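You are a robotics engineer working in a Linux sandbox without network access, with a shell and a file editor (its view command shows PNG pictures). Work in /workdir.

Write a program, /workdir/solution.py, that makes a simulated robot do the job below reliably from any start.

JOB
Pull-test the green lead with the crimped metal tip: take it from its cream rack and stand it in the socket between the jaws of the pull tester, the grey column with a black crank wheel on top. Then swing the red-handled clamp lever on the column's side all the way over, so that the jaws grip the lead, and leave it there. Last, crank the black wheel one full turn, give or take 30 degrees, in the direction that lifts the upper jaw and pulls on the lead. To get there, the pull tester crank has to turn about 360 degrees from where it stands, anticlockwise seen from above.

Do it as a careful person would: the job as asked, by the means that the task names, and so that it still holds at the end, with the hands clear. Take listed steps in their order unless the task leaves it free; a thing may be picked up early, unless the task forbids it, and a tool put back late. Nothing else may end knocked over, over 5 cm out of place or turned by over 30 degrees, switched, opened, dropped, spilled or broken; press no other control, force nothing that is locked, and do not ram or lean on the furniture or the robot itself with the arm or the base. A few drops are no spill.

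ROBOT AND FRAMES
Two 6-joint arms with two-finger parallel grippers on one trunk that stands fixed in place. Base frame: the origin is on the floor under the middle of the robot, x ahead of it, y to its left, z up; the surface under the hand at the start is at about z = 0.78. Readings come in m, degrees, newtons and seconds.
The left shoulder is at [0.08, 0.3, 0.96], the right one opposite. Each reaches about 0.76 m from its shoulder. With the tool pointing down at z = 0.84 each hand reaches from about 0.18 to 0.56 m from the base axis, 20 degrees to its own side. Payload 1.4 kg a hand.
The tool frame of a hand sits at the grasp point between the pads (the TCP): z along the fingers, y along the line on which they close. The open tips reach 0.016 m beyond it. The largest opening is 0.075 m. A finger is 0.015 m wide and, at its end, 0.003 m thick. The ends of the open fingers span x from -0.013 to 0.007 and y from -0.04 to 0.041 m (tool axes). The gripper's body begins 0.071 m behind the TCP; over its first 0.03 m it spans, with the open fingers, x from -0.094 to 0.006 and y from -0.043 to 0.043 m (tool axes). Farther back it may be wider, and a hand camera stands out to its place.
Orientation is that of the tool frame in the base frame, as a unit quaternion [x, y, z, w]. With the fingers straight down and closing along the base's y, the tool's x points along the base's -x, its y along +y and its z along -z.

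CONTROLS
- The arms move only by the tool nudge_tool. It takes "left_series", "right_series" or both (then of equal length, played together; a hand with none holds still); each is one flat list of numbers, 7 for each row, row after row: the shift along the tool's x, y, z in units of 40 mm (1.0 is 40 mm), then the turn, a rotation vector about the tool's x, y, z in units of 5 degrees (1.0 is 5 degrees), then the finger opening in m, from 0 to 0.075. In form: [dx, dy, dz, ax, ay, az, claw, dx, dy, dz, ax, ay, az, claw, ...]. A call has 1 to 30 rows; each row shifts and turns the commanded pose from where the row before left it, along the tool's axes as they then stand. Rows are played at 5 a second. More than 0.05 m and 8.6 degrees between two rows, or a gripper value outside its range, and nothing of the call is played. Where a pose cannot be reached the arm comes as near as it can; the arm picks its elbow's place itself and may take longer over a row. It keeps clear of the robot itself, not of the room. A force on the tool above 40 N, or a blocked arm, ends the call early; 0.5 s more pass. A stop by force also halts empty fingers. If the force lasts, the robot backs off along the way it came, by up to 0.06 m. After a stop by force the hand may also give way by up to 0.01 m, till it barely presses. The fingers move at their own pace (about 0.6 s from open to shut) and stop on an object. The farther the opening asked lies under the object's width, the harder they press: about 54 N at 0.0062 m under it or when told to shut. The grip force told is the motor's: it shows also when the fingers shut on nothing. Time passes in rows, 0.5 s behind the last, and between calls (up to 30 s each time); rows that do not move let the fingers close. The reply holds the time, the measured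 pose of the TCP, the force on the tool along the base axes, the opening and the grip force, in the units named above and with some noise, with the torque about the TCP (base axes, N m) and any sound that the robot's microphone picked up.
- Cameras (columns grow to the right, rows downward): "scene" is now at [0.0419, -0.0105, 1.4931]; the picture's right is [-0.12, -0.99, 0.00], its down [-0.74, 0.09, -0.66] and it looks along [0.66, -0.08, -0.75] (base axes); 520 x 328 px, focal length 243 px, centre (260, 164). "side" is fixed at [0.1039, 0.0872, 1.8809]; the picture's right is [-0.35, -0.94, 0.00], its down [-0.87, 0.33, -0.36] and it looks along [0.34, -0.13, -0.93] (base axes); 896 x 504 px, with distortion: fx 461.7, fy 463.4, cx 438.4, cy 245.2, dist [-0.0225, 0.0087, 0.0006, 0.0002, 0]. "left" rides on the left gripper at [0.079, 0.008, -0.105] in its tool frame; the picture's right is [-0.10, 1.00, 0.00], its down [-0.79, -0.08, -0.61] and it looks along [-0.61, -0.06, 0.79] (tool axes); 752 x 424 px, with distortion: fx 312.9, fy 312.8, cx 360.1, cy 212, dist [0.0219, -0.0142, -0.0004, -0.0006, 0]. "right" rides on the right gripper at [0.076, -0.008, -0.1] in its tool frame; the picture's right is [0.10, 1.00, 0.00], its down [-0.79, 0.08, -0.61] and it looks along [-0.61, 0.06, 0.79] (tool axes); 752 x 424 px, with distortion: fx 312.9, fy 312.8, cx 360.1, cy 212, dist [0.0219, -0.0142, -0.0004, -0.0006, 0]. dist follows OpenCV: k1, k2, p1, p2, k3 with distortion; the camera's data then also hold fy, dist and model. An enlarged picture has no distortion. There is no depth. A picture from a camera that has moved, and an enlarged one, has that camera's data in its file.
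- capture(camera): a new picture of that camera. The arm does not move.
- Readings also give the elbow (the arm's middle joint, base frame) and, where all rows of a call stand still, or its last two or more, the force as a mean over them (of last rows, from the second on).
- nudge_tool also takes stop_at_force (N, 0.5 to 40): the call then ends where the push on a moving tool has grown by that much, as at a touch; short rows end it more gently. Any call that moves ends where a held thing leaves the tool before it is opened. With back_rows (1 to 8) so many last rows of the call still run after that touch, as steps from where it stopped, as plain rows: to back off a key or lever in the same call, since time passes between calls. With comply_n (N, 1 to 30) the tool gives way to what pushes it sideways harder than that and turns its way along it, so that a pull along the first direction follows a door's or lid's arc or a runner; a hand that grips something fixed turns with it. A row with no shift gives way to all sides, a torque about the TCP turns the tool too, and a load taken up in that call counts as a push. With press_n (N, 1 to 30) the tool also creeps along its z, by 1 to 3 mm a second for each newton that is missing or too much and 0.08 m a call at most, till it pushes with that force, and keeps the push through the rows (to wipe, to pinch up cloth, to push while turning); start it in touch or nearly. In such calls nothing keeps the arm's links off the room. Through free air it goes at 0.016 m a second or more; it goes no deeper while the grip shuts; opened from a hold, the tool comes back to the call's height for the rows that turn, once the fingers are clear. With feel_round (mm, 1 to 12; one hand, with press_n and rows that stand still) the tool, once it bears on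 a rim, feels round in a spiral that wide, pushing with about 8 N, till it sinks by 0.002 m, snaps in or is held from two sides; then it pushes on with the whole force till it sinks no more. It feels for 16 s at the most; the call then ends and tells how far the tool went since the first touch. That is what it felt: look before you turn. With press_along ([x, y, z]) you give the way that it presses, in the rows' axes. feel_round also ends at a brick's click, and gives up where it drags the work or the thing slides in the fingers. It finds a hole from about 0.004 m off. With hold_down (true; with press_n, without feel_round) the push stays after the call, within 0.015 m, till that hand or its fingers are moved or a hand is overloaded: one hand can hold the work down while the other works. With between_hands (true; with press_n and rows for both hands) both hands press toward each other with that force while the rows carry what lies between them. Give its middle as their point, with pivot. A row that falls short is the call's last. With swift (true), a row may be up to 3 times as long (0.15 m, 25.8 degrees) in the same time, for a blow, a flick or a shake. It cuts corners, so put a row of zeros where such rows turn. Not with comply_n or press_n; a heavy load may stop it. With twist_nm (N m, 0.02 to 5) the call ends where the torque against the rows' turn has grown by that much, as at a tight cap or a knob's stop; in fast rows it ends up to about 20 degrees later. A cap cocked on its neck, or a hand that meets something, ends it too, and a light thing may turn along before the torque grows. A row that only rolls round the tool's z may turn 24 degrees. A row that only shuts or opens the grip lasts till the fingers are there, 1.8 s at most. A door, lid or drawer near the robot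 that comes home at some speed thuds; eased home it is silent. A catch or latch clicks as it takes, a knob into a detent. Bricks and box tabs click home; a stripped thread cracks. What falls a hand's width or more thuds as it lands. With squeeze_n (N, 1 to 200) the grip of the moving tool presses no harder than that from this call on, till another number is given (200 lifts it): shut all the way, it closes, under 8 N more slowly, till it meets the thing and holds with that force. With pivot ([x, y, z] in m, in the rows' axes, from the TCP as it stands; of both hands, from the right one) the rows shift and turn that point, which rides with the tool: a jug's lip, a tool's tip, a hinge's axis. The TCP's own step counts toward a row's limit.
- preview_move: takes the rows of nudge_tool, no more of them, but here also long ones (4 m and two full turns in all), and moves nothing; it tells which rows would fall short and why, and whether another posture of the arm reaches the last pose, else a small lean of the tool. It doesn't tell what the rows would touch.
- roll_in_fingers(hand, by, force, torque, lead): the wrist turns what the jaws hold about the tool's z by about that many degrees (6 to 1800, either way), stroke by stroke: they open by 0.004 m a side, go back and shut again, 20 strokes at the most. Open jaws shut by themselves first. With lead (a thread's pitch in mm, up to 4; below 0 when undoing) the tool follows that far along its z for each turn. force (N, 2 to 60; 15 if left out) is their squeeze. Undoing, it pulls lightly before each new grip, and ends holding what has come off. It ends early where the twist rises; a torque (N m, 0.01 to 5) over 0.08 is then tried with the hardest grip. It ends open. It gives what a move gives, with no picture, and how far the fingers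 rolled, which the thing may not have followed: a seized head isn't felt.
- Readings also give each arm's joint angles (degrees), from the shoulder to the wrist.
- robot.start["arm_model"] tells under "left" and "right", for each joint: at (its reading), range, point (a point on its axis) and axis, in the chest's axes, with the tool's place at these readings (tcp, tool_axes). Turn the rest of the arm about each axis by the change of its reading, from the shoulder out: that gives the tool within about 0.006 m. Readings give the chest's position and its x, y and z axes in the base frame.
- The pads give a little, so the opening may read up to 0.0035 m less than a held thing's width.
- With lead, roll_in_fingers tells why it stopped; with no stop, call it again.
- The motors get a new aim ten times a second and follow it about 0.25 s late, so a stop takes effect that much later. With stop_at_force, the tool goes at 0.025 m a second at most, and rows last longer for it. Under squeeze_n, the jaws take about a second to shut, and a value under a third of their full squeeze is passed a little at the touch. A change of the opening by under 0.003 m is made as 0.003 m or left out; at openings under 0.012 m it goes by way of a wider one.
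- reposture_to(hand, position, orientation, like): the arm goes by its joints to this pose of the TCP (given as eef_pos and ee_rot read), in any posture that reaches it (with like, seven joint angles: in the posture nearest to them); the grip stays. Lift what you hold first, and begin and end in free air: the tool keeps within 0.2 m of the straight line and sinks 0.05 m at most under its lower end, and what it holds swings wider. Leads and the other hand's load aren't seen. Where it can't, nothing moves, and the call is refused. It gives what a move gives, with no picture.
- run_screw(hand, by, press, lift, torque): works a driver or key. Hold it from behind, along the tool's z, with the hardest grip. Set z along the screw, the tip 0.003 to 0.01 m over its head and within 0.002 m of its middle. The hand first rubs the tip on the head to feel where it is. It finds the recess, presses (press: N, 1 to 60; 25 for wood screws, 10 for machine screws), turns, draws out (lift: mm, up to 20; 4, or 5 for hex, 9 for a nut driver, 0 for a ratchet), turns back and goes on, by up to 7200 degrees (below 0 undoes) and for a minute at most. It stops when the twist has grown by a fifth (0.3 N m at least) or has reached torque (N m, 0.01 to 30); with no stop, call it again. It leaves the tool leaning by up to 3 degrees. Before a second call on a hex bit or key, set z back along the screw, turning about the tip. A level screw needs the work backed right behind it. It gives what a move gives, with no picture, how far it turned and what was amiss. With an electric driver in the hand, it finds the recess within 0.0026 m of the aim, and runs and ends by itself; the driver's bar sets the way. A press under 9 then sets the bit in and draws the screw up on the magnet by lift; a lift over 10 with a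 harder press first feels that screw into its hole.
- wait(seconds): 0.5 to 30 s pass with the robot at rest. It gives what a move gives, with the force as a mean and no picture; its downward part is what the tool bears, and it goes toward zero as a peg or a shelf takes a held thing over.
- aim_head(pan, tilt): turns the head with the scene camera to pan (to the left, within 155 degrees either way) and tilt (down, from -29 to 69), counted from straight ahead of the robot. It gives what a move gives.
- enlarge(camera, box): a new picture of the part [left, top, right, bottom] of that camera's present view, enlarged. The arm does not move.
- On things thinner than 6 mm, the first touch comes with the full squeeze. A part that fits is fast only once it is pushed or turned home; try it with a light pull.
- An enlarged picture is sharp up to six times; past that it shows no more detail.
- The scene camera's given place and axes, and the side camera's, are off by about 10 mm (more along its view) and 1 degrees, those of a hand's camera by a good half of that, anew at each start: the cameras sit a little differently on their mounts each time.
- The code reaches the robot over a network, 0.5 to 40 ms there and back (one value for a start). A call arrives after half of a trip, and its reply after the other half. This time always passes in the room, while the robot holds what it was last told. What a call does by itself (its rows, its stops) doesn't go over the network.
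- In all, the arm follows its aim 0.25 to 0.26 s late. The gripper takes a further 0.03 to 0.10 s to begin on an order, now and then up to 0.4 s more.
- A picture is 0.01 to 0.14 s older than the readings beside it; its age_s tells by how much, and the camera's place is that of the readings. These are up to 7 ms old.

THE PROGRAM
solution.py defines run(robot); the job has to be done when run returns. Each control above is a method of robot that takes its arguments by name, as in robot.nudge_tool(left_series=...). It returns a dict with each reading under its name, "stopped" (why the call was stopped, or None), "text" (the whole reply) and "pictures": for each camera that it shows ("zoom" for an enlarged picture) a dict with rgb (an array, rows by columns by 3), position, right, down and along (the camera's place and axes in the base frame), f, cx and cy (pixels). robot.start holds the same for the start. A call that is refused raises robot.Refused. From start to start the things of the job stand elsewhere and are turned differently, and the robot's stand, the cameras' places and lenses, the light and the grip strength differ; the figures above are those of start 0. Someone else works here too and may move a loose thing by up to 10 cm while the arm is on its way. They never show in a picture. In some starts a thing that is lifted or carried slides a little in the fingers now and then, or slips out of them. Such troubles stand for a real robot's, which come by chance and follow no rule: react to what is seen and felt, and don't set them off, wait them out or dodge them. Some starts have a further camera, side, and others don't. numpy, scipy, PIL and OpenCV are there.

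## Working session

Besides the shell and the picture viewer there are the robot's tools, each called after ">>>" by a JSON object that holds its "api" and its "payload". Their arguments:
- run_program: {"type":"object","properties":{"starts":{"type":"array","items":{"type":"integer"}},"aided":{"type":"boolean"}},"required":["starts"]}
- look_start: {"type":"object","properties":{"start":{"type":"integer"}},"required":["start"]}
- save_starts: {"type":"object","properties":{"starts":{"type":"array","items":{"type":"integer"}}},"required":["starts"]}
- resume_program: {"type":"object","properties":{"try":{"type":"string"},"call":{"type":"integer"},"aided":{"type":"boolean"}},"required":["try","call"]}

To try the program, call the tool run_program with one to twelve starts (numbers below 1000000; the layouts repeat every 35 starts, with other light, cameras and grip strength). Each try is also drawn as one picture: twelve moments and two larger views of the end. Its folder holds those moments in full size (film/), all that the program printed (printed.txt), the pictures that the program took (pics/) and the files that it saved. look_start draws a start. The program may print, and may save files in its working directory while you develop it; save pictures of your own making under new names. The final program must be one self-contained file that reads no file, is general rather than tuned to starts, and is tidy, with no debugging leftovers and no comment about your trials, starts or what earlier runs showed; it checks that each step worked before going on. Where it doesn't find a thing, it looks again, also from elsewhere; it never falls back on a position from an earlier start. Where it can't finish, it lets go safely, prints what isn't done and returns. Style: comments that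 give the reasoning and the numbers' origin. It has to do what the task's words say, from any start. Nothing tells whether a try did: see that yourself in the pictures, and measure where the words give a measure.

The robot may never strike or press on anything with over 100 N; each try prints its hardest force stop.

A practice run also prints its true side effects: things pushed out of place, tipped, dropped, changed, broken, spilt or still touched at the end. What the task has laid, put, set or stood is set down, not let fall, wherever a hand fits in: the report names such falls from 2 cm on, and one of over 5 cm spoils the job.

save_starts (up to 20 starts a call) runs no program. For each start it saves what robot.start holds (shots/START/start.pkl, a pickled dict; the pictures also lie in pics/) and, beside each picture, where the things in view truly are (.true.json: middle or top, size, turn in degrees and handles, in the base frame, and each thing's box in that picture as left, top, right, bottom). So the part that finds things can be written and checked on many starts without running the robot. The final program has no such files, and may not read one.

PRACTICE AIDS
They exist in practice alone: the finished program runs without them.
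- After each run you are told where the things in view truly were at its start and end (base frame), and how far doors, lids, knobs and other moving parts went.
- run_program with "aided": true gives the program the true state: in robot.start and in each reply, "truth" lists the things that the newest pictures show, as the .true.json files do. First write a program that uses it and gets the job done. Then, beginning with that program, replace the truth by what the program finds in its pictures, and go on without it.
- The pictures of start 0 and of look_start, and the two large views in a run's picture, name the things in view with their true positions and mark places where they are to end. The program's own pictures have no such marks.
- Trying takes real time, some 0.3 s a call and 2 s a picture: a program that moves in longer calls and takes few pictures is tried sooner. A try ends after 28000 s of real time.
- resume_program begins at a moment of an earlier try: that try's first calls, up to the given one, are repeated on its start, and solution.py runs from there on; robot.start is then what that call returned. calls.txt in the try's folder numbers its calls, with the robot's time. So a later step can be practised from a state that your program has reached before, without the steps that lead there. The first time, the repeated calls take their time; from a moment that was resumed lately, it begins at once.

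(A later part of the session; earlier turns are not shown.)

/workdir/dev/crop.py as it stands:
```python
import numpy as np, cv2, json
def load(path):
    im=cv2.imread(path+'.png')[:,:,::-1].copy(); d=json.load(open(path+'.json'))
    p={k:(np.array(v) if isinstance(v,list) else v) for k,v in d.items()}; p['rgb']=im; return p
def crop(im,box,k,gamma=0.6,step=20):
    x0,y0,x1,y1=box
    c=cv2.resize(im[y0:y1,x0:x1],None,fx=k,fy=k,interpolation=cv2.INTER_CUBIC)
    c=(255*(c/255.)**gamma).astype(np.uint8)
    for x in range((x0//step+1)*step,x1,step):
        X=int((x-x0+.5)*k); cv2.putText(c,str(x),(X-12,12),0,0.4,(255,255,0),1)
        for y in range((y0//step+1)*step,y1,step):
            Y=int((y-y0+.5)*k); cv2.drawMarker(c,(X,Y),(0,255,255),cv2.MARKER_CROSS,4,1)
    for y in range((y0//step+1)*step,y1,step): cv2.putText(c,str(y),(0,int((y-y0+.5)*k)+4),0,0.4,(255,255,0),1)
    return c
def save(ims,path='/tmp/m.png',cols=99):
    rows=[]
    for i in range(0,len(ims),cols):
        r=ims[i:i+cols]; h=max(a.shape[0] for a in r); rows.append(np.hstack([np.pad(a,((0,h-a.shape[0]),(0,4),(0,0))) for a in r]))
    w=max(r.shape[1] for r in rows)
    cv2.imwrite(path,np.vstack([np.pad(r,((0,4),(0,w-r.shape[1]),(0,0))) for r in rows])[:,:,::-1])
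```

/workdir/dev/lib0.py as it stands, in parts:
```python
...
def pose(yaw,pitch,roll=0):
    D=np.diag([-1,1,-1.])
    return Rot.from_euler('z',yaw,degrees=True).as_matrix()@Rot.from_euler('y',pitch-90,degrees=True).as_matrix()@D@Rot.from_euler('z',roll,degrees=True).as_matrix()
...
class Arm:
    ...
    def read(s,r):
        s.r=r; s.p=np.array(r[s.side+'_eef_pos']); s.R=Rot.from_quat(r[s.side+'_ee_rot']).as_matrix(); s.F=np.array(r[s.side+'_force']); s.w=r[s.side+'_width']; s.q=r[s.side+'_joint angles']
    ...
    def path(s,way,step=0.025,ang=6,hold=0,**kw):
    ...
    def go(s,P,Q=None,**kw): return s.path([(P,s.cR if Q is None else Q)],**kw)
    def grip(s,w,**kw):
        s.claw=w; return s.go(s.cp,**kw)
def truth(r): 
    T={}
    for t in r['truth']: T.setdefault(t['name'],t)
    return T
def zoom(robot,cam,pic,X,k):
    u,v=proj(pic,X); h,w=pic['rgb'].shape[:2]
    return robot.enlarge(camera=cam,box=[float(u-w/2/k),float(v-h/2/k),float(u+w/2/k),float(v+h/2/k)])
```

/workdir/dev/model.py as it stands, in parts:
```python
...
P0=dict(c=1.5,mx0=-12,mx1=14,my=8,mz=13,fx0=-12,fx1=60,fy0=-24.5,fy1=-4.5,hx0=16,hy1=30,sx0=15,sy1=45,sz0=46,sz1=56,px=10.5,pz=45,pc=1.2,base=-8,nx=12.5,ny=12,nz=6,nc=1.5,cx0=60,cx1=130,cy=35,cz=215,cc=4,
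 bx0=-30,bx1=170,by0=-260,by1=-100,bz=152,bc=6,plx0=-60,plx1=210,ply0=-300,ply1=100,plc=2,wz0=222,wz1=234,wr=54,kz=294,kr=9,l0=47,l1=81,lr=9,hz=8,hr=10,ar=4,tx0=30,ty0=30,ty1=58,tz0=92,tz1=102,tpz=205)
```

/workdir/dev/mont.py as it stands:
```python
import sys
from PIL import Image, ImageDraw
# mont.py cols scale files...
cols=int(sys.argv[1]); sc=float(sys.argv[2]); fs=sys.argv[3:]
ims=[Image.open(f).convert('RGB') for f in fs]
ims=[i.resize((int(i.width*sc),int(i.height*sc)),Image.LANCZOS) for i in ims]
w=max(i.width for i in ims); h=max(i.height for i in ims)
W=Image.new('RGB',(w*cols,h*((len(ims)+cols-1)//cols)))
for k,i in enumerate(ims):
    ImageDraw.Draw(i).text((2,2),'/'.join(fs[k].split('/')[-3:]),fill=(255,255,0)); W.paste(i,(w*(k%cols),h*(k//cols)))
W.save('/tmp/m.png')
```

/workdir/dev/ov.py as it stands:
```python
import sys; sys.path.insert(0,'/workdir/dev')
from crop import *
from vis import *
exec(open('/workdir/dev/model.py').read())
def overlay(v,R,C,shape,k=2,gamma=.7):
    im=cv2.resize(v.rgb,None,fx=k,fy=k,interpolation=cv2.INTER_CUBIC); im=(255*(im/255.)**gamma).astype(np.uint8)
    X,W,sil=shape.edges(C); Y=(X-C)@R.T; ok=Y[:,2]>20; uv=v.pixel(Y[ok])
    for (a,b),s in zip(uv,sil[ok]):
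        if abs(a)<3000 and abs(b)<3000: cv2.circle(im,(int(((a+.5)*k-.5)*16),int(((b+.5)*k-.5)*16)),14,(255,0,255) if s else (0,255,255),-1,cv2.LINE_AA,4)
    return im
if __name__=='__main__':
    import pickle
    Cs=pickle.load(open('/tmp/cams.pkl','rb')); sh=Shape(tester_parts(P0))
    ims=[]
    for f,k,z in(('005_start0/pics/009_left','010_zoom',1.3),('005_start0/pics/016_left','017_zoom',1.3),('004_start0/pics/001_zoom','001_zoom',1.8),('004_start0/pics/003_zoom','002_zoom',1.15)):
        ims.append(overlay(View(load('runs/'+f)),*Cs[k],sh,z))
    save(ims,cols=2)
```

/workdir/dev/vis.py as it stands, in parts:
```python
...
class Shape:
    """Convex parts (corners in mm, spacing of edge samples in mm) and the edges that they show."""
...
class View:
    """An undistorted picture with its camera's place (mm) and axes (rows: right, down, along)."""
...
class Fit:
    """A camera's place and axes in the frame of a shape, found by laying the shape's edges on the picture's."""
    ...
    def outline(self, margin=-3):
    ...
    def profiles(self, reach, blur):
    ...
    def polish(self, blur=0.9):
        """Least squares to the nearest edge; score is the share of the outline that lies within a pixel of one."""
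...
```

```bash
cd /workdir; cat > dev/dims.py <<'E'
import sys,time,glob,pickle; sys.path.insert(0,'/workdir/dev')
from ov import *
np.set_printoptions(precision=1,suppress=True,linewidth=150)
def refine_dims(maker,P,fits,free,iters=((3,)*2+(2,)*3+(1.3,)*4)):
    for reach in iters:
        parts=maker(P); sh=Shape(parts)
        # derivative of each sample via its nearest edge's end points
        D={}
        for n in free:
            Q=dict(P); Q[n]+=0.01; p2=maker(Q); D[n]=[(b[0]-a[0])/0.01 for a,b in zip(parts,p2)]
        dX=np.zeros((len(sh.at),len(free),3))
        for i in range(len(sh.at)):
            k=int(sh.part[i]); c=parts[k][0]; r=c-sh.at[i]; t=r@sh.way[i]; off=np.linalg.norm(r-t[:,None]*sh.way[i],axis=1)
            j=np.flatnonzero(off<1e-3); dX[i]=[D[n][k][j].mean(0) for n in free]
        from scipy.spatial import cKDTree
        tr=cKDTree(sh.at); N=len(free); H=np.eye(N)*2.; b=np.zeros(N); sc=[]
        for fit in fits:
            fit.shape=sh; fit.polish(); sc.append(fit.score)
            X,uv,nn,w0=fit.outline(); idx=tr.query(X@fit.axes+fit.eye)[1]
            J,weight,d,size,agree=fit.profiles(5,0.9)
            mid, before, after = size[:, 1:-1], size[:, :-2], size[:, 2:]
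            peak = (mid > before) & (mid >= after) & (agree[:, 1:-1] > 0.7) & (mid > 0.008)
            where = d[1:-1] + 0.25 * (after - before) / np.maximum(2 * mid - before - after, 1e-9)
            worth = peak * mid / (mid + 0.02) * (1 - (where / reach) ** 2).clip(0) ** 2
            pick = np.arange(len(J)), worth.argmax(1)
            w, miss = worth[pick] * weight, np.where(worth[pick] > 0, where[pick], 0)
            A=np.einsum('ij,ikj->ik',J[:,3:]@fit.axes,dX[idx])
            Hjj=(J.T*w)@J+np.diag([0.01 ** -2] * 3 + [2. ** -2] * 3); Haj=(A.T*w)@J
            H+=(A.T*w)@A-Haj@np.linalg.solve(Hjj,Haj.T); b+=(A.T*w)@miss-Haj@np.linalg.solve(Hjj,(J.T*w)@miss)
        st=np.linalg.solve(H,b)
        for n,s in zip(free,st): P[n]+=1.3*s
        print(np.mean(sc).round(3),end=' ')
    sd=np.sqrt(np.diag(np.linalg.inv(H)))
    print(); print(', '.join(f'{n}={P[n]:.2f}({s:.2f})' for n,s in zip(free,sd)))
    return sh
if __name__=='__main__':
    P0.update(tx0=46,ty1=60,fx1=60,bz=150,bc=5,cz=220,wz0=221,wz1=233,kz=297,tpz=212)
    F=pickle.load(open('/tmp/fits.pkl','rb'))
    fits=[Fit(View(load('runs/'+f)),None,*a) for f,a in F.items()]
    sh=refine_dims(tester_parts,P0,fits,[n for n in P0 if n not in('tpz',)],iters=(4,)*3+(3,)*3+(2,)*3+(1.3,)*4)
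    save([overlay(fits[i].view,fits[i].axes,fits[i].eye,sh,1.3) for i in(6,10,12,4)],cols=2)
E
python3 dev/dims.py
```

```text
0.304 0.34 0.359 0.373 0.387 0.393 0.394 0.397 0.397 0.398 0.398 0.398 0.398 
c=1.56(0.02), mx0=-12.23(0.04), mx1=13.94(0.05), my=8.11(0.02), mz=13.02(0.02), fx0=-12.13(0.04), fx1=59.72(0.07), fy0=-24.97(0.03), fy1=-4.45(0.03), hx0=15.80(0.06), hy1=30.02(0.06), sx0=14.93(0.07), sy1=44.90(0.05), sz0=46.00(0.07), sz1=55.98(0.05), px=10.57(0.02), pz=44.95(0.06), pc=1.04(0.02), base=-12.06(0.06), nx=13.18(0.07), ny=11.99(0.05), nz=6.02(0.05), nc=1.51(0.06), cx0=59.79(0.07), cx1=129.74(0.11), cy=34.92(0.03), cz=220.12(0.16), cc=4.97(0.05), bx0=-30.23(0.07), bx1=169.74(0.25), by0=-260.30(0.16), by1=-99.94(0.05), bz=153.16(0.06), bc=5.17(0.05), plx0=-60.10(0.06), plx1=210.12(0.17), ply0=-300.10(0.25), ply1=99.94(0.06), plc=1.55(0.05), wz0=222.78(0.15), wz1=233.28(0.15), wr=53.07(0.10), kz=298.40(0.31), kr=8.69(0.07), l0=45.49(0.07), l1=81.97(0.08), lr=9.24(0.03), hz=7.97(0.06), hr=10.02(0.06), ar=4.96(0.03), tx0=44.96(0.14), ty0=30.04(0.10), ty1=59.97(0.09), tz0=89.90(0.09), tz1=100.88(0.17)
```

View /tmp/m.png

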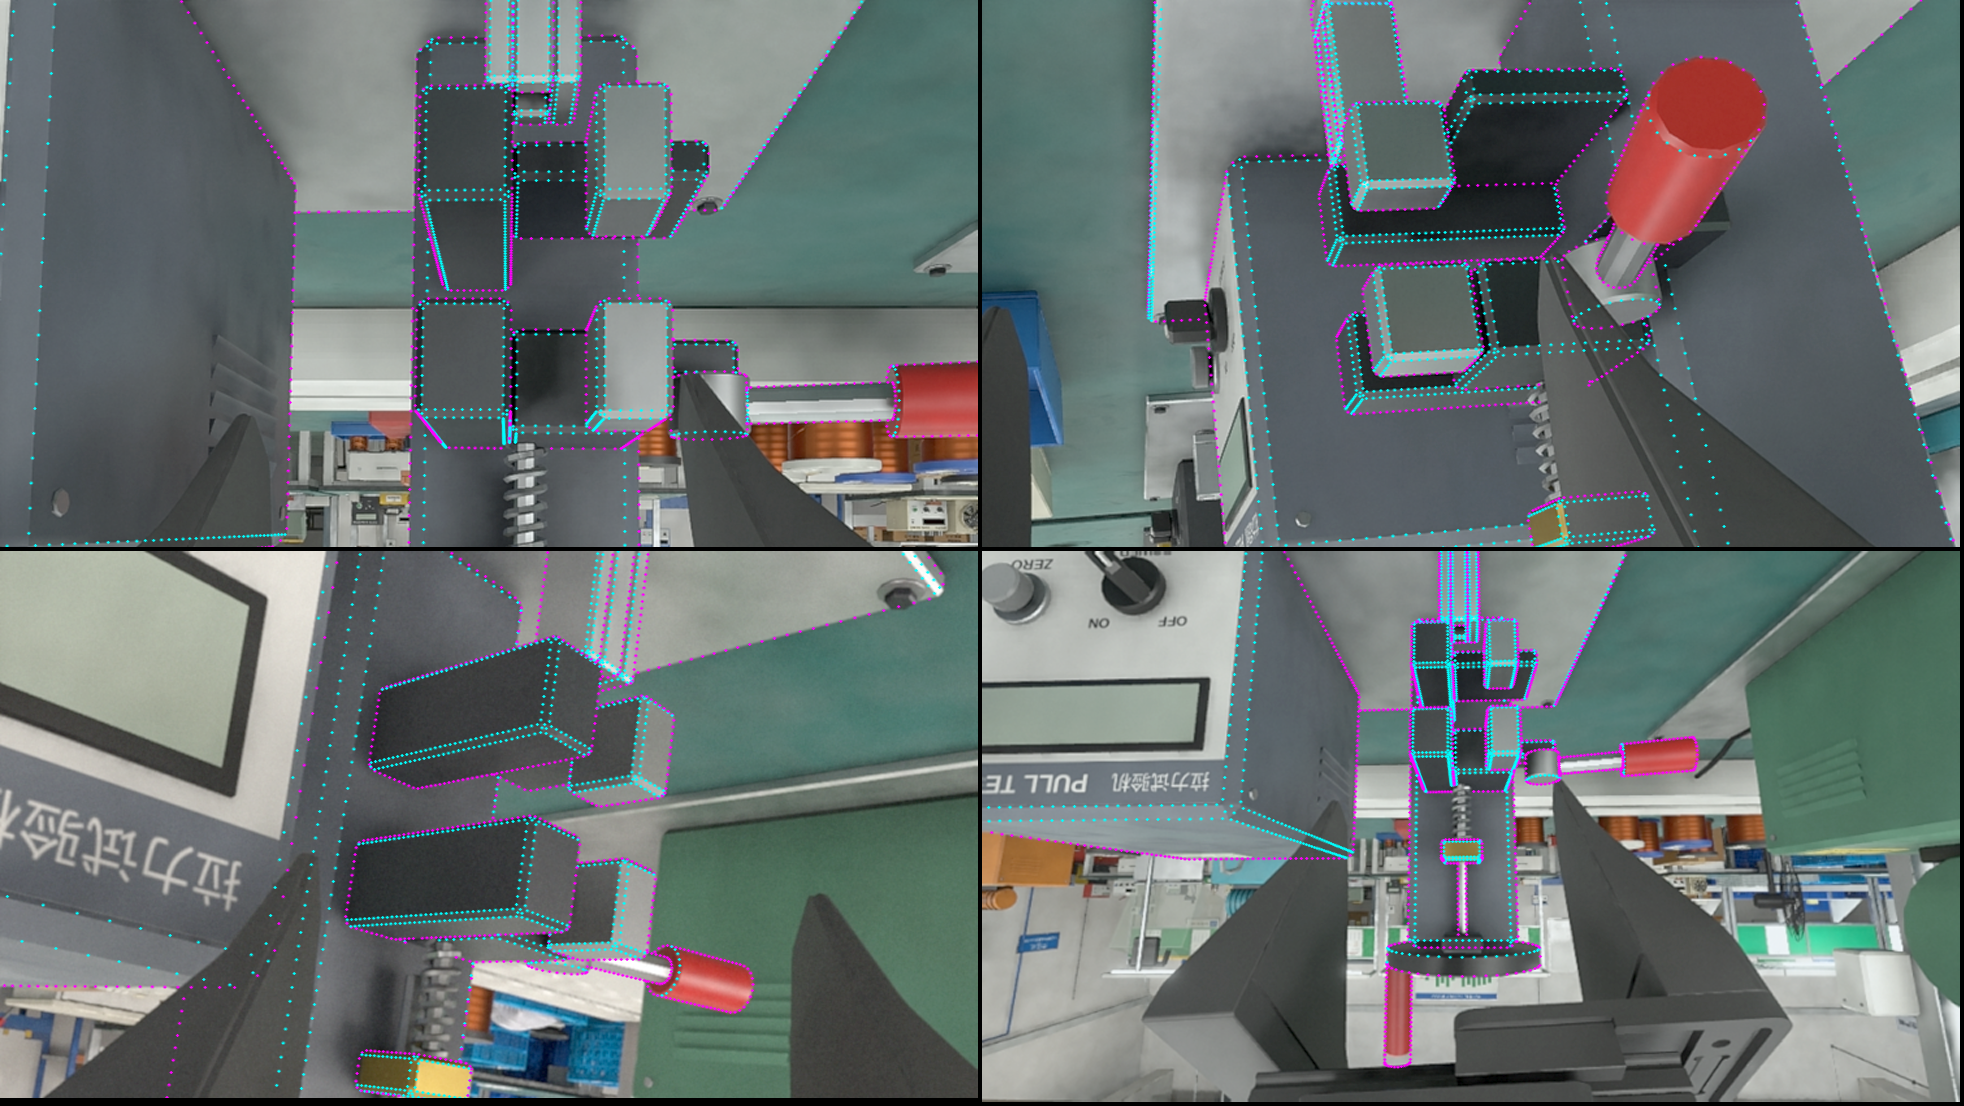

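```bash
cd /workdir; cat > dev/e3.py <<'E'
def run(robot):
    T=truth(robot.start); S=np.array(T['pull tester lead socket']['top']); G=np.array(T['crimped lead']['centre'])
    L=Arm(robot,'left'); R=Arm(robot,'right')
    sp=robot.start['pictures']['scene']
    zoom(robot,'scene',sp,G+[0,-0.04,0],4)
    zoom(robot,'scene',sp,[0.38,0.5,0.85],4)
    zoom(robot,'scene',sp,[0.38,-0.6,0.85],4)
    robot.enlarge(camera='left',box=[230,130,490,290])
    L.go([0.36,0.28,0.99],pose(0,80))
    L.go(G+[-0.0,0.02,0.13],pose(0,60))
    L.go(G+[0.0,0,0.10],pose(0,60),hold=2)
    p=robot.capture(camera='left')['pictures']['left']
    zoom(robot,'left',p,G+[0,-0.02,0.03],2)
    L.go(G+[0.0,0,0.10],pose(-30,65),hold=2)
    p=robot.capture(camera='left')['pictures']['left']
    zoom(robot,'left',p,G+[0,0,0.03],4)
    L.go(S+[-0.07,0,0.19],pose(0,55),hold=2)
    for w in (0.075,0.03,0.012):
        L.grip(w,hold=3)
        robot.enlarge(camera='left',box=[230,130,490,290])
    L.go(S+[-0.04,0,0.17],pose(0,55),hold=2)
    for ax,seq in ((2,[-2]*4+[2]*6+[-2]*6),(0,[2]*3+[-2]*6+[2]*5),(1,[2]*6+[-2]*6)):
        for d in seq:
            L.go(L.cp+np.eye(3)[ax]*d/1000)
            if abs(d)==2 : pass
        robot.capture(camera='left')
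E
cat dev/lib0.py dev/e3.py > solution.py
```

```text
(no output)
```

>>> {"api": "run_program", "payload": {"starts": [1], "aided": true}}

```text
start 1: the program crashed; ended at 5 s after 9 calls; force stops 0; side effects: puller clamp was not taken as far as it goes; picture: runs/007_start1/film.png
truly, at the start (base frame, m): crimped lead middle [0.38, 0.074, 0.847], turned -180.0 degrees; pull tester lead socket top [0.56, 0.02, 0.8], turned -90.0 degrees; pull tester clamp lever middle [0.591, 0.106, 0.91], turned to 0.0 degrees (shut 0.0, open 70.0); pull tester crank middle [0.655, 0.015, 1.032], turned to -0.0 degrees (shut 0.0, open 360.0); parts bin middle [0.38, -0.33, 0.802], turned -90.0 degrees; bare lead middle [0.38, 0.42, 0.847], turned 0.0 degrees; terminal reel middle [0.38, 0.22, 0.791], turned -1.0 degrees; crimping machine start button middle [0.521, 0.349, 0.843], slid to -0.0 (shut 0.0, open 0.004); pull tester zero button middle [0.521, -0.195, 0.843], slid to -0.0 (shut 0.0, open 0.004); crimped lead middle [0.38, 0.114, 0.847], turned 180.0 degrees; bare lead middle [0.38, 0.5, 0.847], turned 0.0 degrees; pull tester power switch middle [0.518, -0.137, 0.84], turned to -0.0 degrees (shut 0.0, open 90.0); lead rack middle [0.38, 0.5, 0.804], turned -90.0 degrees; sleeved lead middle [0.38, -0.52, 0.847], turned 0.0 degrees; bare lead middle [0.38, 0.54, 0.847], turned 0.0 degrees; crimped lead middle [0.38, -0.046, 0.847], turned 180.0 degrees
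truly, at the end (base frame, m): crimped lead middle [0.38, 0.074, 0.847], turned -180.0 degrees; pull tester lead socket top [0.56, 0.02, 0.8], turned -90.0 degrees; pull tester clamp lever middle [0.591, 0.106, 0.91], turned to 0.0 degrees (shut 0.0, open 70.0); pull tester crank middle [0.655, 0.015, 1.032], turned to -0.0 degrees (shut 0.0, open 360.0); parts bin middle [0.38, -0.33, 0.802], turned -90.0 degrees; crimped lead middle [0.38, 0.114, 0.847], turned 180.0 degrees; crimped lead middle [0.38, 0.034, 0.847], turned 180.0 degrees; crimped lead middle [0.38, -0.006, 0.847], turned 180.0 degrees; lead rack middle [0.38, 0.034, 0.804], turned 90.0 degrees; crimped lead middle [0.38, -0.046, 0.847], turned 180.0 degrees; pull tester zero button middle [0.521, -0.195, 0.843], slid to -0.0 (shut 0.0, open 0.004); pull tester upper jaw middle [0.561, 0.042, 0.907], slid to 0.0 (shut 0.0, open 0.018); pull tester lower jaw middle [0.561, 0.042, 0.859], slid to 0.0 (shut 0.0, open 0.018); pull tester power switch middle [0.518, -0.137, 0.84], turned to -0.0 degrees (shut 0.0, open 90.0); terminal reel middle [0.38, 0.22, 0.791], turned -1.0 degrees; pull tester pulling head middle [0.591, 0.019, 0.907], slid to 0.0 (shut 0.0, open 0.042)
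truly, parts that move: pull tester clamp lever turns from 0 (shut) to 70 (open) degrees: 0 at the start, 0 to 0 on the way, 0 at the end; pull tester crank turns from 0 (shut) to 360 (open) degrees: -0 at the start, -0 to -0 on the way, -0 at the end; crimping machine start button slides from 0 (shut) to 4 (open) mm: -0 at the start, -0 to -0 on the way, -0 at the end; pull tester zero button slides from 0 (shut) to 4 (open) mm: -0 at the start, -0 to -0 on the way, -0 at the end; pull tester power switch turns from 0 (shut) to 90 (open) degrees: -0 at the start, -0 to -0 on the way, -0 at the end; pull tester upper jaw slides from 0 (shut) to 18 (open) mm: 0 at the start, 0 to 0 on the way, 0 at the end; pull tester lower jaw slides from 0 (shut) to 18 (open) mm: 0 at the start, 0 to 0 on the way, 0 at the end; pull tester pulling head slides from 0 (shut) to 42 (open) mm: 0 at the start, 0 to 0 on the way, 0 at the end
left t 1.6 cmd [0.36 0.28 0.99] err mm [ 0.   0.3 -5.5] deg [-0.1  0.8  0.1] F [-3.9  1.6 -3.8] w 0.075 q [3.5, 7.3, 0.0, 94.9, 68.6, 90.5, 3.6]
left t 3.8 cmd [0.38  0.094 0.977] err mm [-2.8  2.3 -0.1] deg [ 0.1  0.5 -0.6] F [-4.1  4.7 -1.8] w 0.075 q [36.7, 8.4, 0.0, 97.7, 49.5, 107.1, 32.5]
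left t 5.1 cmd [0.38  0.074 0.947] err mm [0.7 0.7 4.9] deg [-0.3 -0.1 -0.3] F [0.1 1.  1.7] w 0.075 q [39.1, 11.9, 0.0, 99.5, 44.2, 108.1, 34.9]
Traceback (most recent call last):
  File "solution.py", line 57, in run
    zoom(robot,'left',p,G+[0,-0.02,0.03],2)
    ~~~~^^^^^^^^^^^^^^^^^^^^^^^^^^^^^^^^^^^
  File "solution.py", line 44, in zoom
    return robot.enlarge(camera=cam,box=[float(u-w/2/k),float(v-h/2/k),float(u+w/2/k),float(v+h/2/k)])
           ~~~~~~~~~~~~~^^^^^^^^^^^^^^^^^^^^^^^^^^^^^^^^^^^^^^^^^^^^^^^^^^^^^^^^^^^^^^^^^^^^^^^^^^^^^^
Refused: -33.26913633788354 is not a number from 0 to 424
```

```bash
cd /workdir; python3 - <<'E'
s=open('dev/lib0.py').read()
s=s.replace("    return robot.enlarge(camera=cam,box","    u=np.clip(u,w/2/k+.01,w-w/2/k-.01); v=np.clip(v,h/2/k+.01,h-h/2/k-.01)\n    return robot.enlarge(camera=cam,box")
open('dev/lib0.py','w').write(s)
E
cat dev/lib0.py dev/e3.py > solution.py
```

```text
(no output)
```

>>> {"api": "run_program", "payload": {"starts": [1], "aided": true}}

```text
start 1: the program ran to its end; ended at 46 s after 65 calls; force stops 0; side effects: puller clamp was not taken as far as it goes; picture: runs/008_start1/film.png
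truly, at the start (base frame, m): crimped lead middle [0.38, 0.074, 0.847], turned -180.0 degrees; pull tester lead socket top [0.56, 0.02, 0.8], turned -90.0 degrees; pull tester clamp lever middle [0.591, 0.106, 0.91], turned to 0.0 degrees (shut 0.0, open 70.0); pull tester crank middle [0.655, 0.015, 1.032], turned to -0.0 degrees (shut 0.0, open 360.0); parts bin middle [0.38, -0.33, 0.802], turned -90.0 degrees; bare lead middle [0.38, 0.42, 0.847], turned 0.0 degrees; terminal reel middle [0.38, 0.22, 0.791], turned -1.0 degrees; crimping machine start button middle [0.521, 0.349, 0.843], slid to -0.0 (shut 0.0, open 0.004); pull tester zero button middle [0.521, -0.195, 0.843], slid to -0.0 (shut 0.0, open 0.004); crimped lead middle [0.38, 0.114, 0.847], turned 180.0 degrees; bare lead middle [0.38, 0.5, 0.847], turned 0.0 degrees; pull tester power switch middle [0.518, -0.137, 0.84], turned to -0.0 degrees (shut 0.0, open 90.0); lead rack middle [0.38, 0.5, 0.804], turned -90.0 degrees; sleeved lead middle [0.38, -0.52, 0.847], turned 0.0 degrees; bare lead middle [0.38, 0.54, 0.847], turned 0.0 degrees; crimped lead middle [0.38, -0.046, 0.847], turned 180.0 degrees
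truly, at the end (base frame, m): crimped lead middle [0.38, 0.074, 0.847], turned -180.0 degrees; pull tester lead socket top [0.56, 0.02, 0.8], turned -90.0 degrees; pull tester clamp lever middle [0.591, 0.106, 0.91], turned to 0.0 degrees (shut 0.0, open 70.0); pull tester crank middle [0.655, 0.015, 1.032], turned to -0.0 degrees (shut 0.0, open 360.0); pull tester upper jaw middle [0.561, 0.042, 0.907], slid to 0.0 (shut 0.0, open 0.018); pull tester lead nut middle [0.607, 0.02, 0.961], slid to -0.0 (shut 0.0, open 0.04); pull tester pulling head middle [0.591, 0.019, 0.907], slid to 0.0 (shut 0.0, open 0.042); parts bin middle [0.38, -0.33, 0.802], turned -90.0 degrees; pull tester lower jaw middle [0.561, 0.042, 0.859], slid to 0.0 (shut 0.0, open 0.018); pull tester zero button middle [0.521, -0.195, 0.843], slid to -0.0 (shut 0.0, open 0.004); crimped lead middle [0.38, 0.034, 0.847], turned 180.0 degrees; crimped lead middle [0.38, -0.006, 0.847], turned 180.0 degrees; crimped lead middle [0.38, -0.046, 0.847], turned 180.0 degrees; pull tester power switch middle [0.518, -0.137, 0.84], turned to -0.0 degrees (shut 0.0, open 90.0); crimped lead middle [0.38, 0.114, 0.847], turned 180.0 degrees; lead rack middle [0.38, 0.034, 0.804], turned 90.0 degrees
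truly, parts that move: pull tester clamp lever turns from 0 (shut) to 70 (open) degrees: 0 at the start, 0 to 0 on the way, 0 at the end; pull tester crank turns from 0 (shut) to 360 (open) degrees: -0 at the start, -0 to -0 on the way, -0 at the end; crimping machine start button slides from 0 (shut) to 4 (open) mm: -0 at the start, -0 to -0 on the way, -0 at the end; pull tester zero button slides from 0 (shut) to 4 (open) mm: -0 at the start, -0 to -0 on the way, -0 at the end; pull tester power switch turns from 0 (shut) to 90 (open) degrees: -0 at the start, -0 to -0 on the way, -0 at the end; pull tester upper jaw slides from 0 (shut) to 18 (open) mm: 0 at the start, 0 to 0 on the way, 0 at the end; pull tester lower jaw slides from 0 (shut) to 18 (open) mm: 0 at the start, 0 to 0 on the way, 0 at the end; pull tester pulling head slides from 0 (shut) to 42 (open) mm: 0 at the start, 0 to 0 on the way, 0 at the end
  0.7 -1.7] w 0.0122 q [35.0, 42.9, 0.0, 54.1, 54.0, 109.1, 29.8]
left t 35.0 cmd [0.518 0.02  0.962] err mm [-0.4  1.1 -1.6] deg [0.1 0.1 0. ] F [-4.4  3.4 -2.3] w 0.0122 q [35.0, 43.0, 0.0, 53.3, 54.1, 109.1, 29.8]
left t 35.7 cmd [0.52  0.02  0.962] err mm [-0.5  0.5  1.8] deg [-0.3 -0.3  0. ] F [-6.6  6.4 -3.9] w 0.0122 q [34.9, 43.0, 0.0, 52.6, 54.1, 109.1, 29.8]
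left t 36.5 cmd [0.522 0.02  0.962] err mm [-0.4  0.6  4.4] deg [-0.4 -0.5  0.1] F [-11.    8.3  -4.2] w 0.0122 q [34.8, 43.4, 0.0, 51.5, 54.6, 109.1, 29.7]
left t 37.3 cmd [0.524 0.02  0.962] err mm [-0.8 -0.2  5. ] deg [-0.5 -0.6  0.2] F [-6.8  4.6 -3. ] w 0.0122 q [34.8, 43.8, 0.0, 50.7, 54.8, 109.1, 29.8]
left t 38.0 cmd [0.524 0.022 0.962] err mm [-0.5 -1.9  5.2] deg [-0.5 -0.7  0.2] F [-3.3  2.  -0.9] w 0.0122 q [34.7, 43.8, 0.0, 50.6, 54.9, 109.1, 29.7]
left t 38.7 cmd [0.524 0.024 0.962] err mm [-0.3 -1.3  3.5] deg [-0.3 -0.4  0.1] F [ 4.8 -5.3  3.7] w 0.0122 q [34.4, 43.7, 0.0, 51.0, 54.8, 109.0, 29.5]
left t 39.5 cmd [0.524 0.026 0.962] err mm [-0.9 -0.9 -1.1] deg [0.  0.1 0.3] F [-0.7 -0.1  0.3] w 0.0122 q [34.3, 43.7, 0.0, 51.9, 54.5, 108.9, 29.4]
left t 40.2 cmd [0.524 0.028 0.962] err mm [-1.  -0.9 -4.2] deg [0.3 0.4 0.2] F [ 0.  -0.9 -1.4] w 0.0122 q [34.1, 43.7, 0.0, 52.6, 54.2, 108.8, 29.2]
left t 40.9 cmd [0.524 0.03  0.962] err mm [-1.  -0.8 -5.7] deg [0.3 0.4 0.2] F [ 5.5 -5.3  2. ] w 0.0122 q [33.9, 43.4, 0.0, 53.4, 53.8, 108.7, 29.0]
left t 41.6 cmd [0.524 0.032 0.962] err mm [-0.8 -0.7 -5.4] deg [0.3 0.6 0.2] F [ 5.1 -4.8  3.2] w 0.0122 q [33.6, 43.0, 0.0, 53.9, 53.5, 108.6, 28.8]
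left t 42.4 cmd [0.524 0.03  0.962] err mm [-1.   0.9 -5.6] deg [0.3 0.6 0.1] F [ 0.1  0.  -1.5] w 0.0122 q [33.7, 43.1, 0.0, 53.8, 53.6, 108.6, 28.8]
left t 43.1 cmd [0.524 0.028 0.962] err mm [-0.7  1.3 -4.2] deg [0.2 0.4 0.1] F [-7.8  5.2 -4.1] w 0.0122 q [33.8, 43.1, 0.0, 53.5, 53.6, 108.6, 28.8]
left t 43.8 cmd [0.524 0.026 0.962] err mm [0.7 1.4 0.5] deg [-0.1 -0.2 -0. ] F [-3.1  3.3 -2.4] w 0.0122 q [33.9, 43.2, 0.0, 52.7, 53.8, 108.6, 28.9]
left t 44.5 cmd [0.524 0.024 0.962] err mm [0.7 2.6 3.1] deg [-0.2 -0.3 -0.1] F [-4.5  4.1 -1.4] w 0.0122 q [34.0, 43.2, 0.0, 52.1, 54.2, 108.7, 28.9]
left t 45.3 cmd [0.524 0.022 0.962] err mm [0.4 2.7 4.6] deg [-0.4 -0.5 -0.1] F [-5.2  4.5 -2.4] w 0.0122 q [34.2, 43.3, 0.0, 51.5, 54.4, 108.7, 29.0]
left t 46.0 cmd [0.524 0.02  0.962] err mm [0.8 2.6 4.8] deg [-0.4 -0.5 -0.1] F [-7.7  5.7 -3.9] w 0.0122 q [34.3, 43.7, 0.0, 50.8, 54.8, 108.7, 29.1]
```

```bash
cd /workdir; cut -c1-170 runs/008_start1/printed.txt | sed 's/ w 0.0[0-9]*//; s/left t//' | tail -n 43; python3 dev/mont.py 3 0.85 $(ls runs/008_start1/pics/*.png | tail -n +5 | head -12)
```

```text
 15.2 cmd [0.52 0.02 0.97] err mm [-3.   1.8  3.7] deg [-0.2 -0.2  0.2] F [-5.7  3.8 -2.1] q [35.0, 42.9, 0.0, 50.5, 56.6, 109.3, 30.0]
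 15.9 cmd [0.52  0.02  0.968] err mm [-2.5  1.2  5.3] deg [-0.3 -0.3  0.1] F [-4.5  3.4 -2.1] q [35.0, 43.0, 0.0, 50.4, 56.5, 109.3, 30.0]
 16.6 cmd [0.52  0.02  0.966] err mm [-0.8  0.2  7. ] deg [-0.5 -0.6  0.2] F [ 1.4 -1.3  1.5] q [35.0, 43.0, 0.0, 50.6, 55.8, 109.3, 30.0]
 17.4 cmd [0.52  0.02  0.964] err mm [-0.4  0.2  7. ] deg [-0.4 -0.6  0.2] F [-1.  -0.5  1.8] q [35.0, 43.0, 0.0, 51.0, 55.4, 109.3, 30.0]
 18.1 cmd [0.52  0.02  0.962] err mm [-0.4  0.2  6.4] deg [-0.4 -0.5  0.1] F [ 0.9 -0.6  1.9] q [35.0, 43.0, 0.0, 51.6, 54.9, 109.3, 30.0]
 18.8 cmd [0.52  0.02  0.964] err mm [-0.6  0.2  4.2] deg [-0.3 -0.5  0.1] F [-4.   2.4 -1.2] q [35.0, 43.0, 0.0, 51.5, 55.0, 109.3, 30.0]
 19.5 cmd [0.52  0.02  0.966] err mm [-0.5  0.1  4.1] deg [-0.4 -0.6  0.2] F [-2.2  1.1 -0.4] q [35.0, 43.0, 0.0, 51.2, 55.3, 109.3, 30.0]
 20.3 cmd [0.52  0.02  0.968] err mm [ 0.3 -0.1  3.9] deg [-0.5 -0.6  0.1] F [-2.2  1.4 -0.2] q [35.0, 43.2, 0.0, 50.4, 55.7, 109.3, 30.0]
 21.0 cmd [0.52 0.02 0.97] err mm [-0.1 -0.4  3.5] deg [-0.4 -0.6  0.1] F [-10.4   7.   -4.2] q [35.0, 43.4, 0.0, 49.7, 56.3, 109.3, 30.0]
 21.7 cmd [0.52  0.02  0.972] err mm [-0.2  0.3  3.7] deg [-0.4 -0.6  0.2] F [-5.6  3.6 -3.3] q [34.9, 43.4, 0.0, 49.2, 56.8, 109.2, 30.0]
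 22.4 cmd [0.52  0.02  0.974] err mm [-0.5 -0.1  4.1] deg [-0.5 -0.6  0.1] F [-8.7  5.7 -4.4] q [35.0, 43.5, 0.0, 48.6, 57.4, 109.3, 30.0]
 23.2 cmd [0.52  0.02  0.972] err mm [-0.5 -0.1  6.1] deg [-0.5 -0.6  0.1] F [-3.6  2.2 -0.7] q [35.0, 43.5, 0.0, 48.6, 57.3, 109.3, 30.0]
 23.9 cmd [0.52 0.02 0.97] err mm [-0.2  0.1  7.8] deg [-0.5 -0.6  0.1] F [ 2.4 -1.6  1.5] q [34.9, 43.5, 0.0, 48.7, 57.3, 109.3, 30.0]
 24.6 cmd [0.52  0.02  0.968] err mm [-0.1 -0.1  6.5] deg [-0.4 -0.6  0.2] F [ 5.2 -4.3  3.1] q [35.0, 43.4, 0.0, 49.5, 56.5, 109.3, 30.0]
 25.3 cmd [0.52  0.02  0.966] err mm [-0.8  0.2  2.9] deg [-0.2 -0.2  0.2] F [-5.5  2.8 -1. ] q [35.0, 43.5, 0.0, 50.6, 55.9, 109.3, 30.0]
 26.1 cmd [0.52  0.02  0.964] err mm [-0.1  0.2  4.7] deg [-0.2 -0.4  0.2] F [ 0.4 -0.8  1.7] q [35.0, 43.4, 0.0, 50.8, 55.6, 109.3, 30.0]
 26.8 cmd [0.52  0.02  0.962] err mm [-0.5  0.2  2.5] deg [-0.2 -0.2  0.2] F [ 2.7 -3.1  2. ] q [34.9, 43.4, 0.0, 51.8, 54.9, 109.3, 29.9]
 27.6 cmd [0.522 0.02  0.962] err mm [-1.3  0.5  3. ] deg [-0.2 -0.2  0.2] F [-11.    7.   -4.4] q [34.9, 43.5, 0.0, 51.4, 54.9, 109.2, 29.9]
 28.5 cmd [0.524 0.02  0.962] err mm [-0.8 -0.9  5.2] deg [-0.5 -0.6  0.2] F [-11.    7.4  -4. ] q [34.9, 44.0, 0.0, 50.3, 55.1, 109.2, 29.9]
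 29.2 cmd [0.526 0.02  0.962] err mm [-0.9 -0.1  4.4] deg [-0.5 -0.6  0.2] F [-7.8  4.7 -3. ] q [34.6, 44.3, 0.0, 49.8, 55.2, 109.1, 29.7]
 29.9 cmd [0.524 0.02  0.962] err mm [ 0.7 -0.6  4.7] deg [-0.5 -0.7  0.2] F [ 1.3 -1.5  1. ] q [34.7, 44.3, 0.0, 49.9, 55.1, 109.1, 29.7]
 30.6 cmd [0.522 0.02  0.962] err mm [ 1.4 -0.3  2.6] deg [-0.3 -0.4  0.1] F [ 2.1 -2.7  1.7] q [34.7, 44.2, 0.0, 50.3, 55.1, 109.1, 29.7]
 31.4 cmd [0.52  0.02  0.962] err mm [ 0.3  1.2 -4.3] deg [0.3 0.4 0.1] F [ 4.5 -4.   0.8] q [34.8, 44.2, 0.0, 51.7, 54.8, 109.1, 29.7]
 32.1 cmd [0.518 0.02  0.962] err mm [ 1.1  0.8 -5.3] deg [ 0.4  0.6 -0. ] F [ 6.3 -5.2  2.4] q [34.9, 44.0, 0.0, 52.1, 54.7, 109.1, 29.7]
 32.8 cmd [0.516 0.02  0.962] err mm [ 0.5  2.1 -6.1] deg [ 0.5  0.7 -0.1] F [ 9.8 -6.1  3.5] q [35.0, 43.3, 0.0, 53.5, 54.3, 109.2, 29.8]
 33.5 cmd [0.514 0.02  0.962] err mm [ 1.4  2.1 -5.7] deg [ 0.4  0.7 -0.1] F [ 7.9 -4.8  1.5] q [35.1, 42.8, 0.0, 54.2, 53.9, 109.2, 29.8]
 34.3 cmd [0.516 0.02  0.962] err mm [-0.5  2.2 -5.9] deg [ 0.4  0.7 -0.1] F [-0.1  0.7 -1.7] q [35.0, 42.9, 0.0, 54.1, 54.0, 109.1, 29.8]
 35.0 cmd [0.518 0.02  0.962] err mm [-0.4  1.1 -1.6] deg [0.1 0.1 0. ] F [-4.4  3.4 -2.3] q [35.0, 43.0, 0.0, 53.3, 54.1, 109.1, 29.8]
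 35.7 cmd [0.52  0.02  0.962] err mm [-0.5  0.5  1.8] deg [-0.3 -0.3  0. ] F [-6.6  6.4 -3.9] q [34.9, 43.0, 0.0, 52.6, 54.1, 109.1, 29.8]
 36.5 cmd [0.522 0.02  0.962] err mm [-0.4  0.6  4.4] deg [-0.4 -0.5  0.1] F [-11.    8.3  -4.2] q [34.8, 43.4, 0.0, 51.5, 54.6, 109.1, 29.7]
 37.3 cmd [0.524 0.02  0.962] err mm [-0.8 -0.2  5. ] deg [-0.5 -0.6  0.2] F [-6.8  4.6 -3. ] q [34.8, 43.8, 0.0, 50.7, 54.8, 109.1, 29.8]
 38.0 cmd [0.524 0.022 0.962] err mm [-0.5 -1.9  5.2] deg [-0.5 -0.7  0.2] F [-3.3  2.  -0.9] q [34.7, 43.8, 0.0, 50.6, 54.9, 109.1, 29.7]
 38.7 cmd [0.524 0.024 0.962] err mm [-0.3 -1.3  3.5] deg [-0.3 -0.4  0.1] F [ 4.8 -5.3  3.7] q [34.4, 43.7, 0.0, 51.0, 54.8, 109.0, 29.5]
 39.5 cmd [0.524 0.026 0.962] err mm [-0.9 -0.9 -1.1] deg [0.  0.1 0.3] F [-0.7 -0.1  0.3] q [34.3, 43.7, 0.0, 51.9, 54.5, 108.9, 29.4]
 40.2 cmd [0.524 0.028 0.962] err mm [-1.  -0.9 -4.2] deg [0.3 0.4 0.2] F [ 0.  -0.9 -1.4] q [34.1, 43.7, 0.0, 52.6, 54.2, 108.8, 29.2]
 40.9 cmd [0.524 0.03  0.962] err mm [-1.  -0.8 -5.7] deg [0.3 0.4 0.2] F [ 5.5 -5.3  2. ] q [33.9, 43.4, 0.0, 53.4, 53.8, 108.7, 29.0]
 41.6 cmd [0.524 0.032 0.962] err mm [-0.8 -0.7 -5.4] deg [0.3 0.6 0.2] F [ 5.1 -4.8  3.2] q [33.6, 43.0, 0.0, 53.9, 53.5, 108.6, 28.8]
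 42.4 cmd [0.524 0.03  0.962] err mm [-1.   0.9 -5.6] deg [0.3 0.6 0.1] F [ 0.1  0.  -1.5] q [33.7, 43.1, 0.0, 53.8, 53.6, 108.6, 28.8]
 43.1 cmd [0.524 0.028 0.962] err mm [-0.7  1.3 -4.2] deg [0.2 0.4 0.1] F [-7.8  5.2 -4.1] q [33.8, 43.1, 0.0, 53.5, 53.6, 108.6, 28.8]
 43.8 cmd [0.524 0.026 0.962] err mm [0.7 1.4 0.5] deg [-0.1 -0.2 -0. ] F [-3.1  3.3 -2.4] q [33.9, 43.2, 0.0, 52.7, 53.8, 108.6, 28.9]
 44.5 cmd [0.524 0.024 0.962] err mm [0.7 2.6 3.1] deg [-0.2 -0.3 -0.1] F [-4.5  4.1 -1.4] q [34.0, 43.2, 0.0, 52.1, 54.2, 108.7, 28.9]
 45.3 cmd [0.524 0.022 0.962] err mm [0.4 2.7 4.6] deg [-0.4 -0.5 -0.1] F [-5.2  4.5 -2.4] q [34.2, 43.3, 0.0, 51.5, 54.4, 108.7, 29.0]
 46.0 cmd [0.524 0.02  0.962] err mm [0.8 2.6 4.8] deg [-0.4 -0.5 -0.1] F [-7.7  5.7 -3.9] q [34.3, 43.7, 0.0, 50.8, 54.8, 108.7, 29.1]
```

View /tmp/m.png

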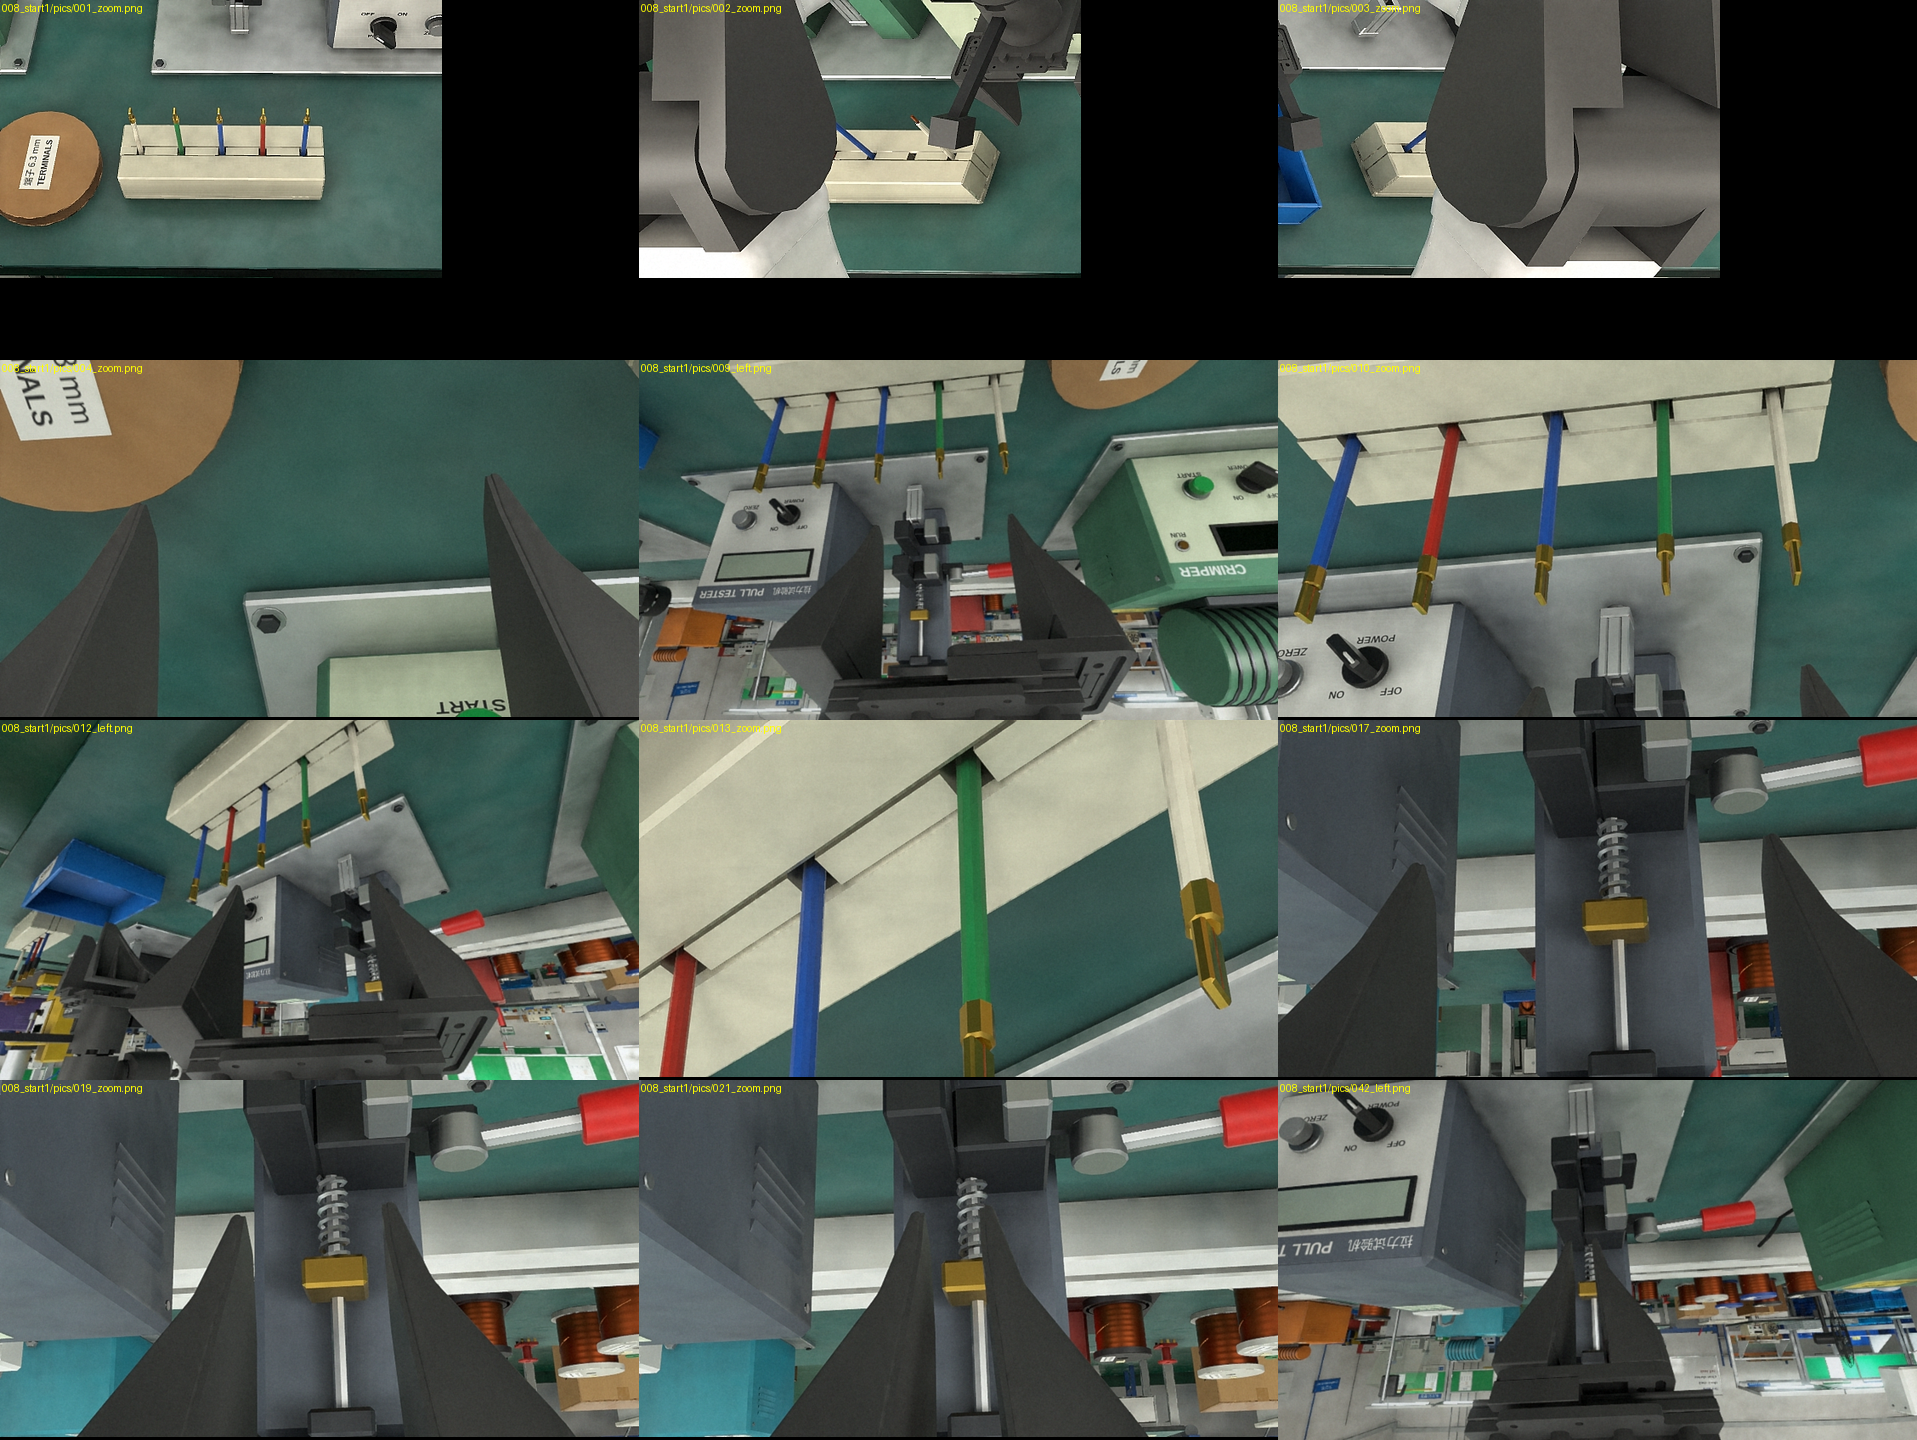

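```bash
cd /workdir; python3 - <<'E'
import sys; sys.path.insert(0,'/workdir/dev')
from crop import *
b='/workdir/runs/008_start1/pics/'
save([crop(load(b+'004_zoom')['rgb'],(0,110,260,420),2.2,0.5),crop(load(b+'004_zoom')['rgb'],(540,110,752,420),2.2,0.5),crop(load(b+'019_zoom')['rgb'],(100,110,420,420),2.2,0.5)])
E
```

```text
(no output)
```

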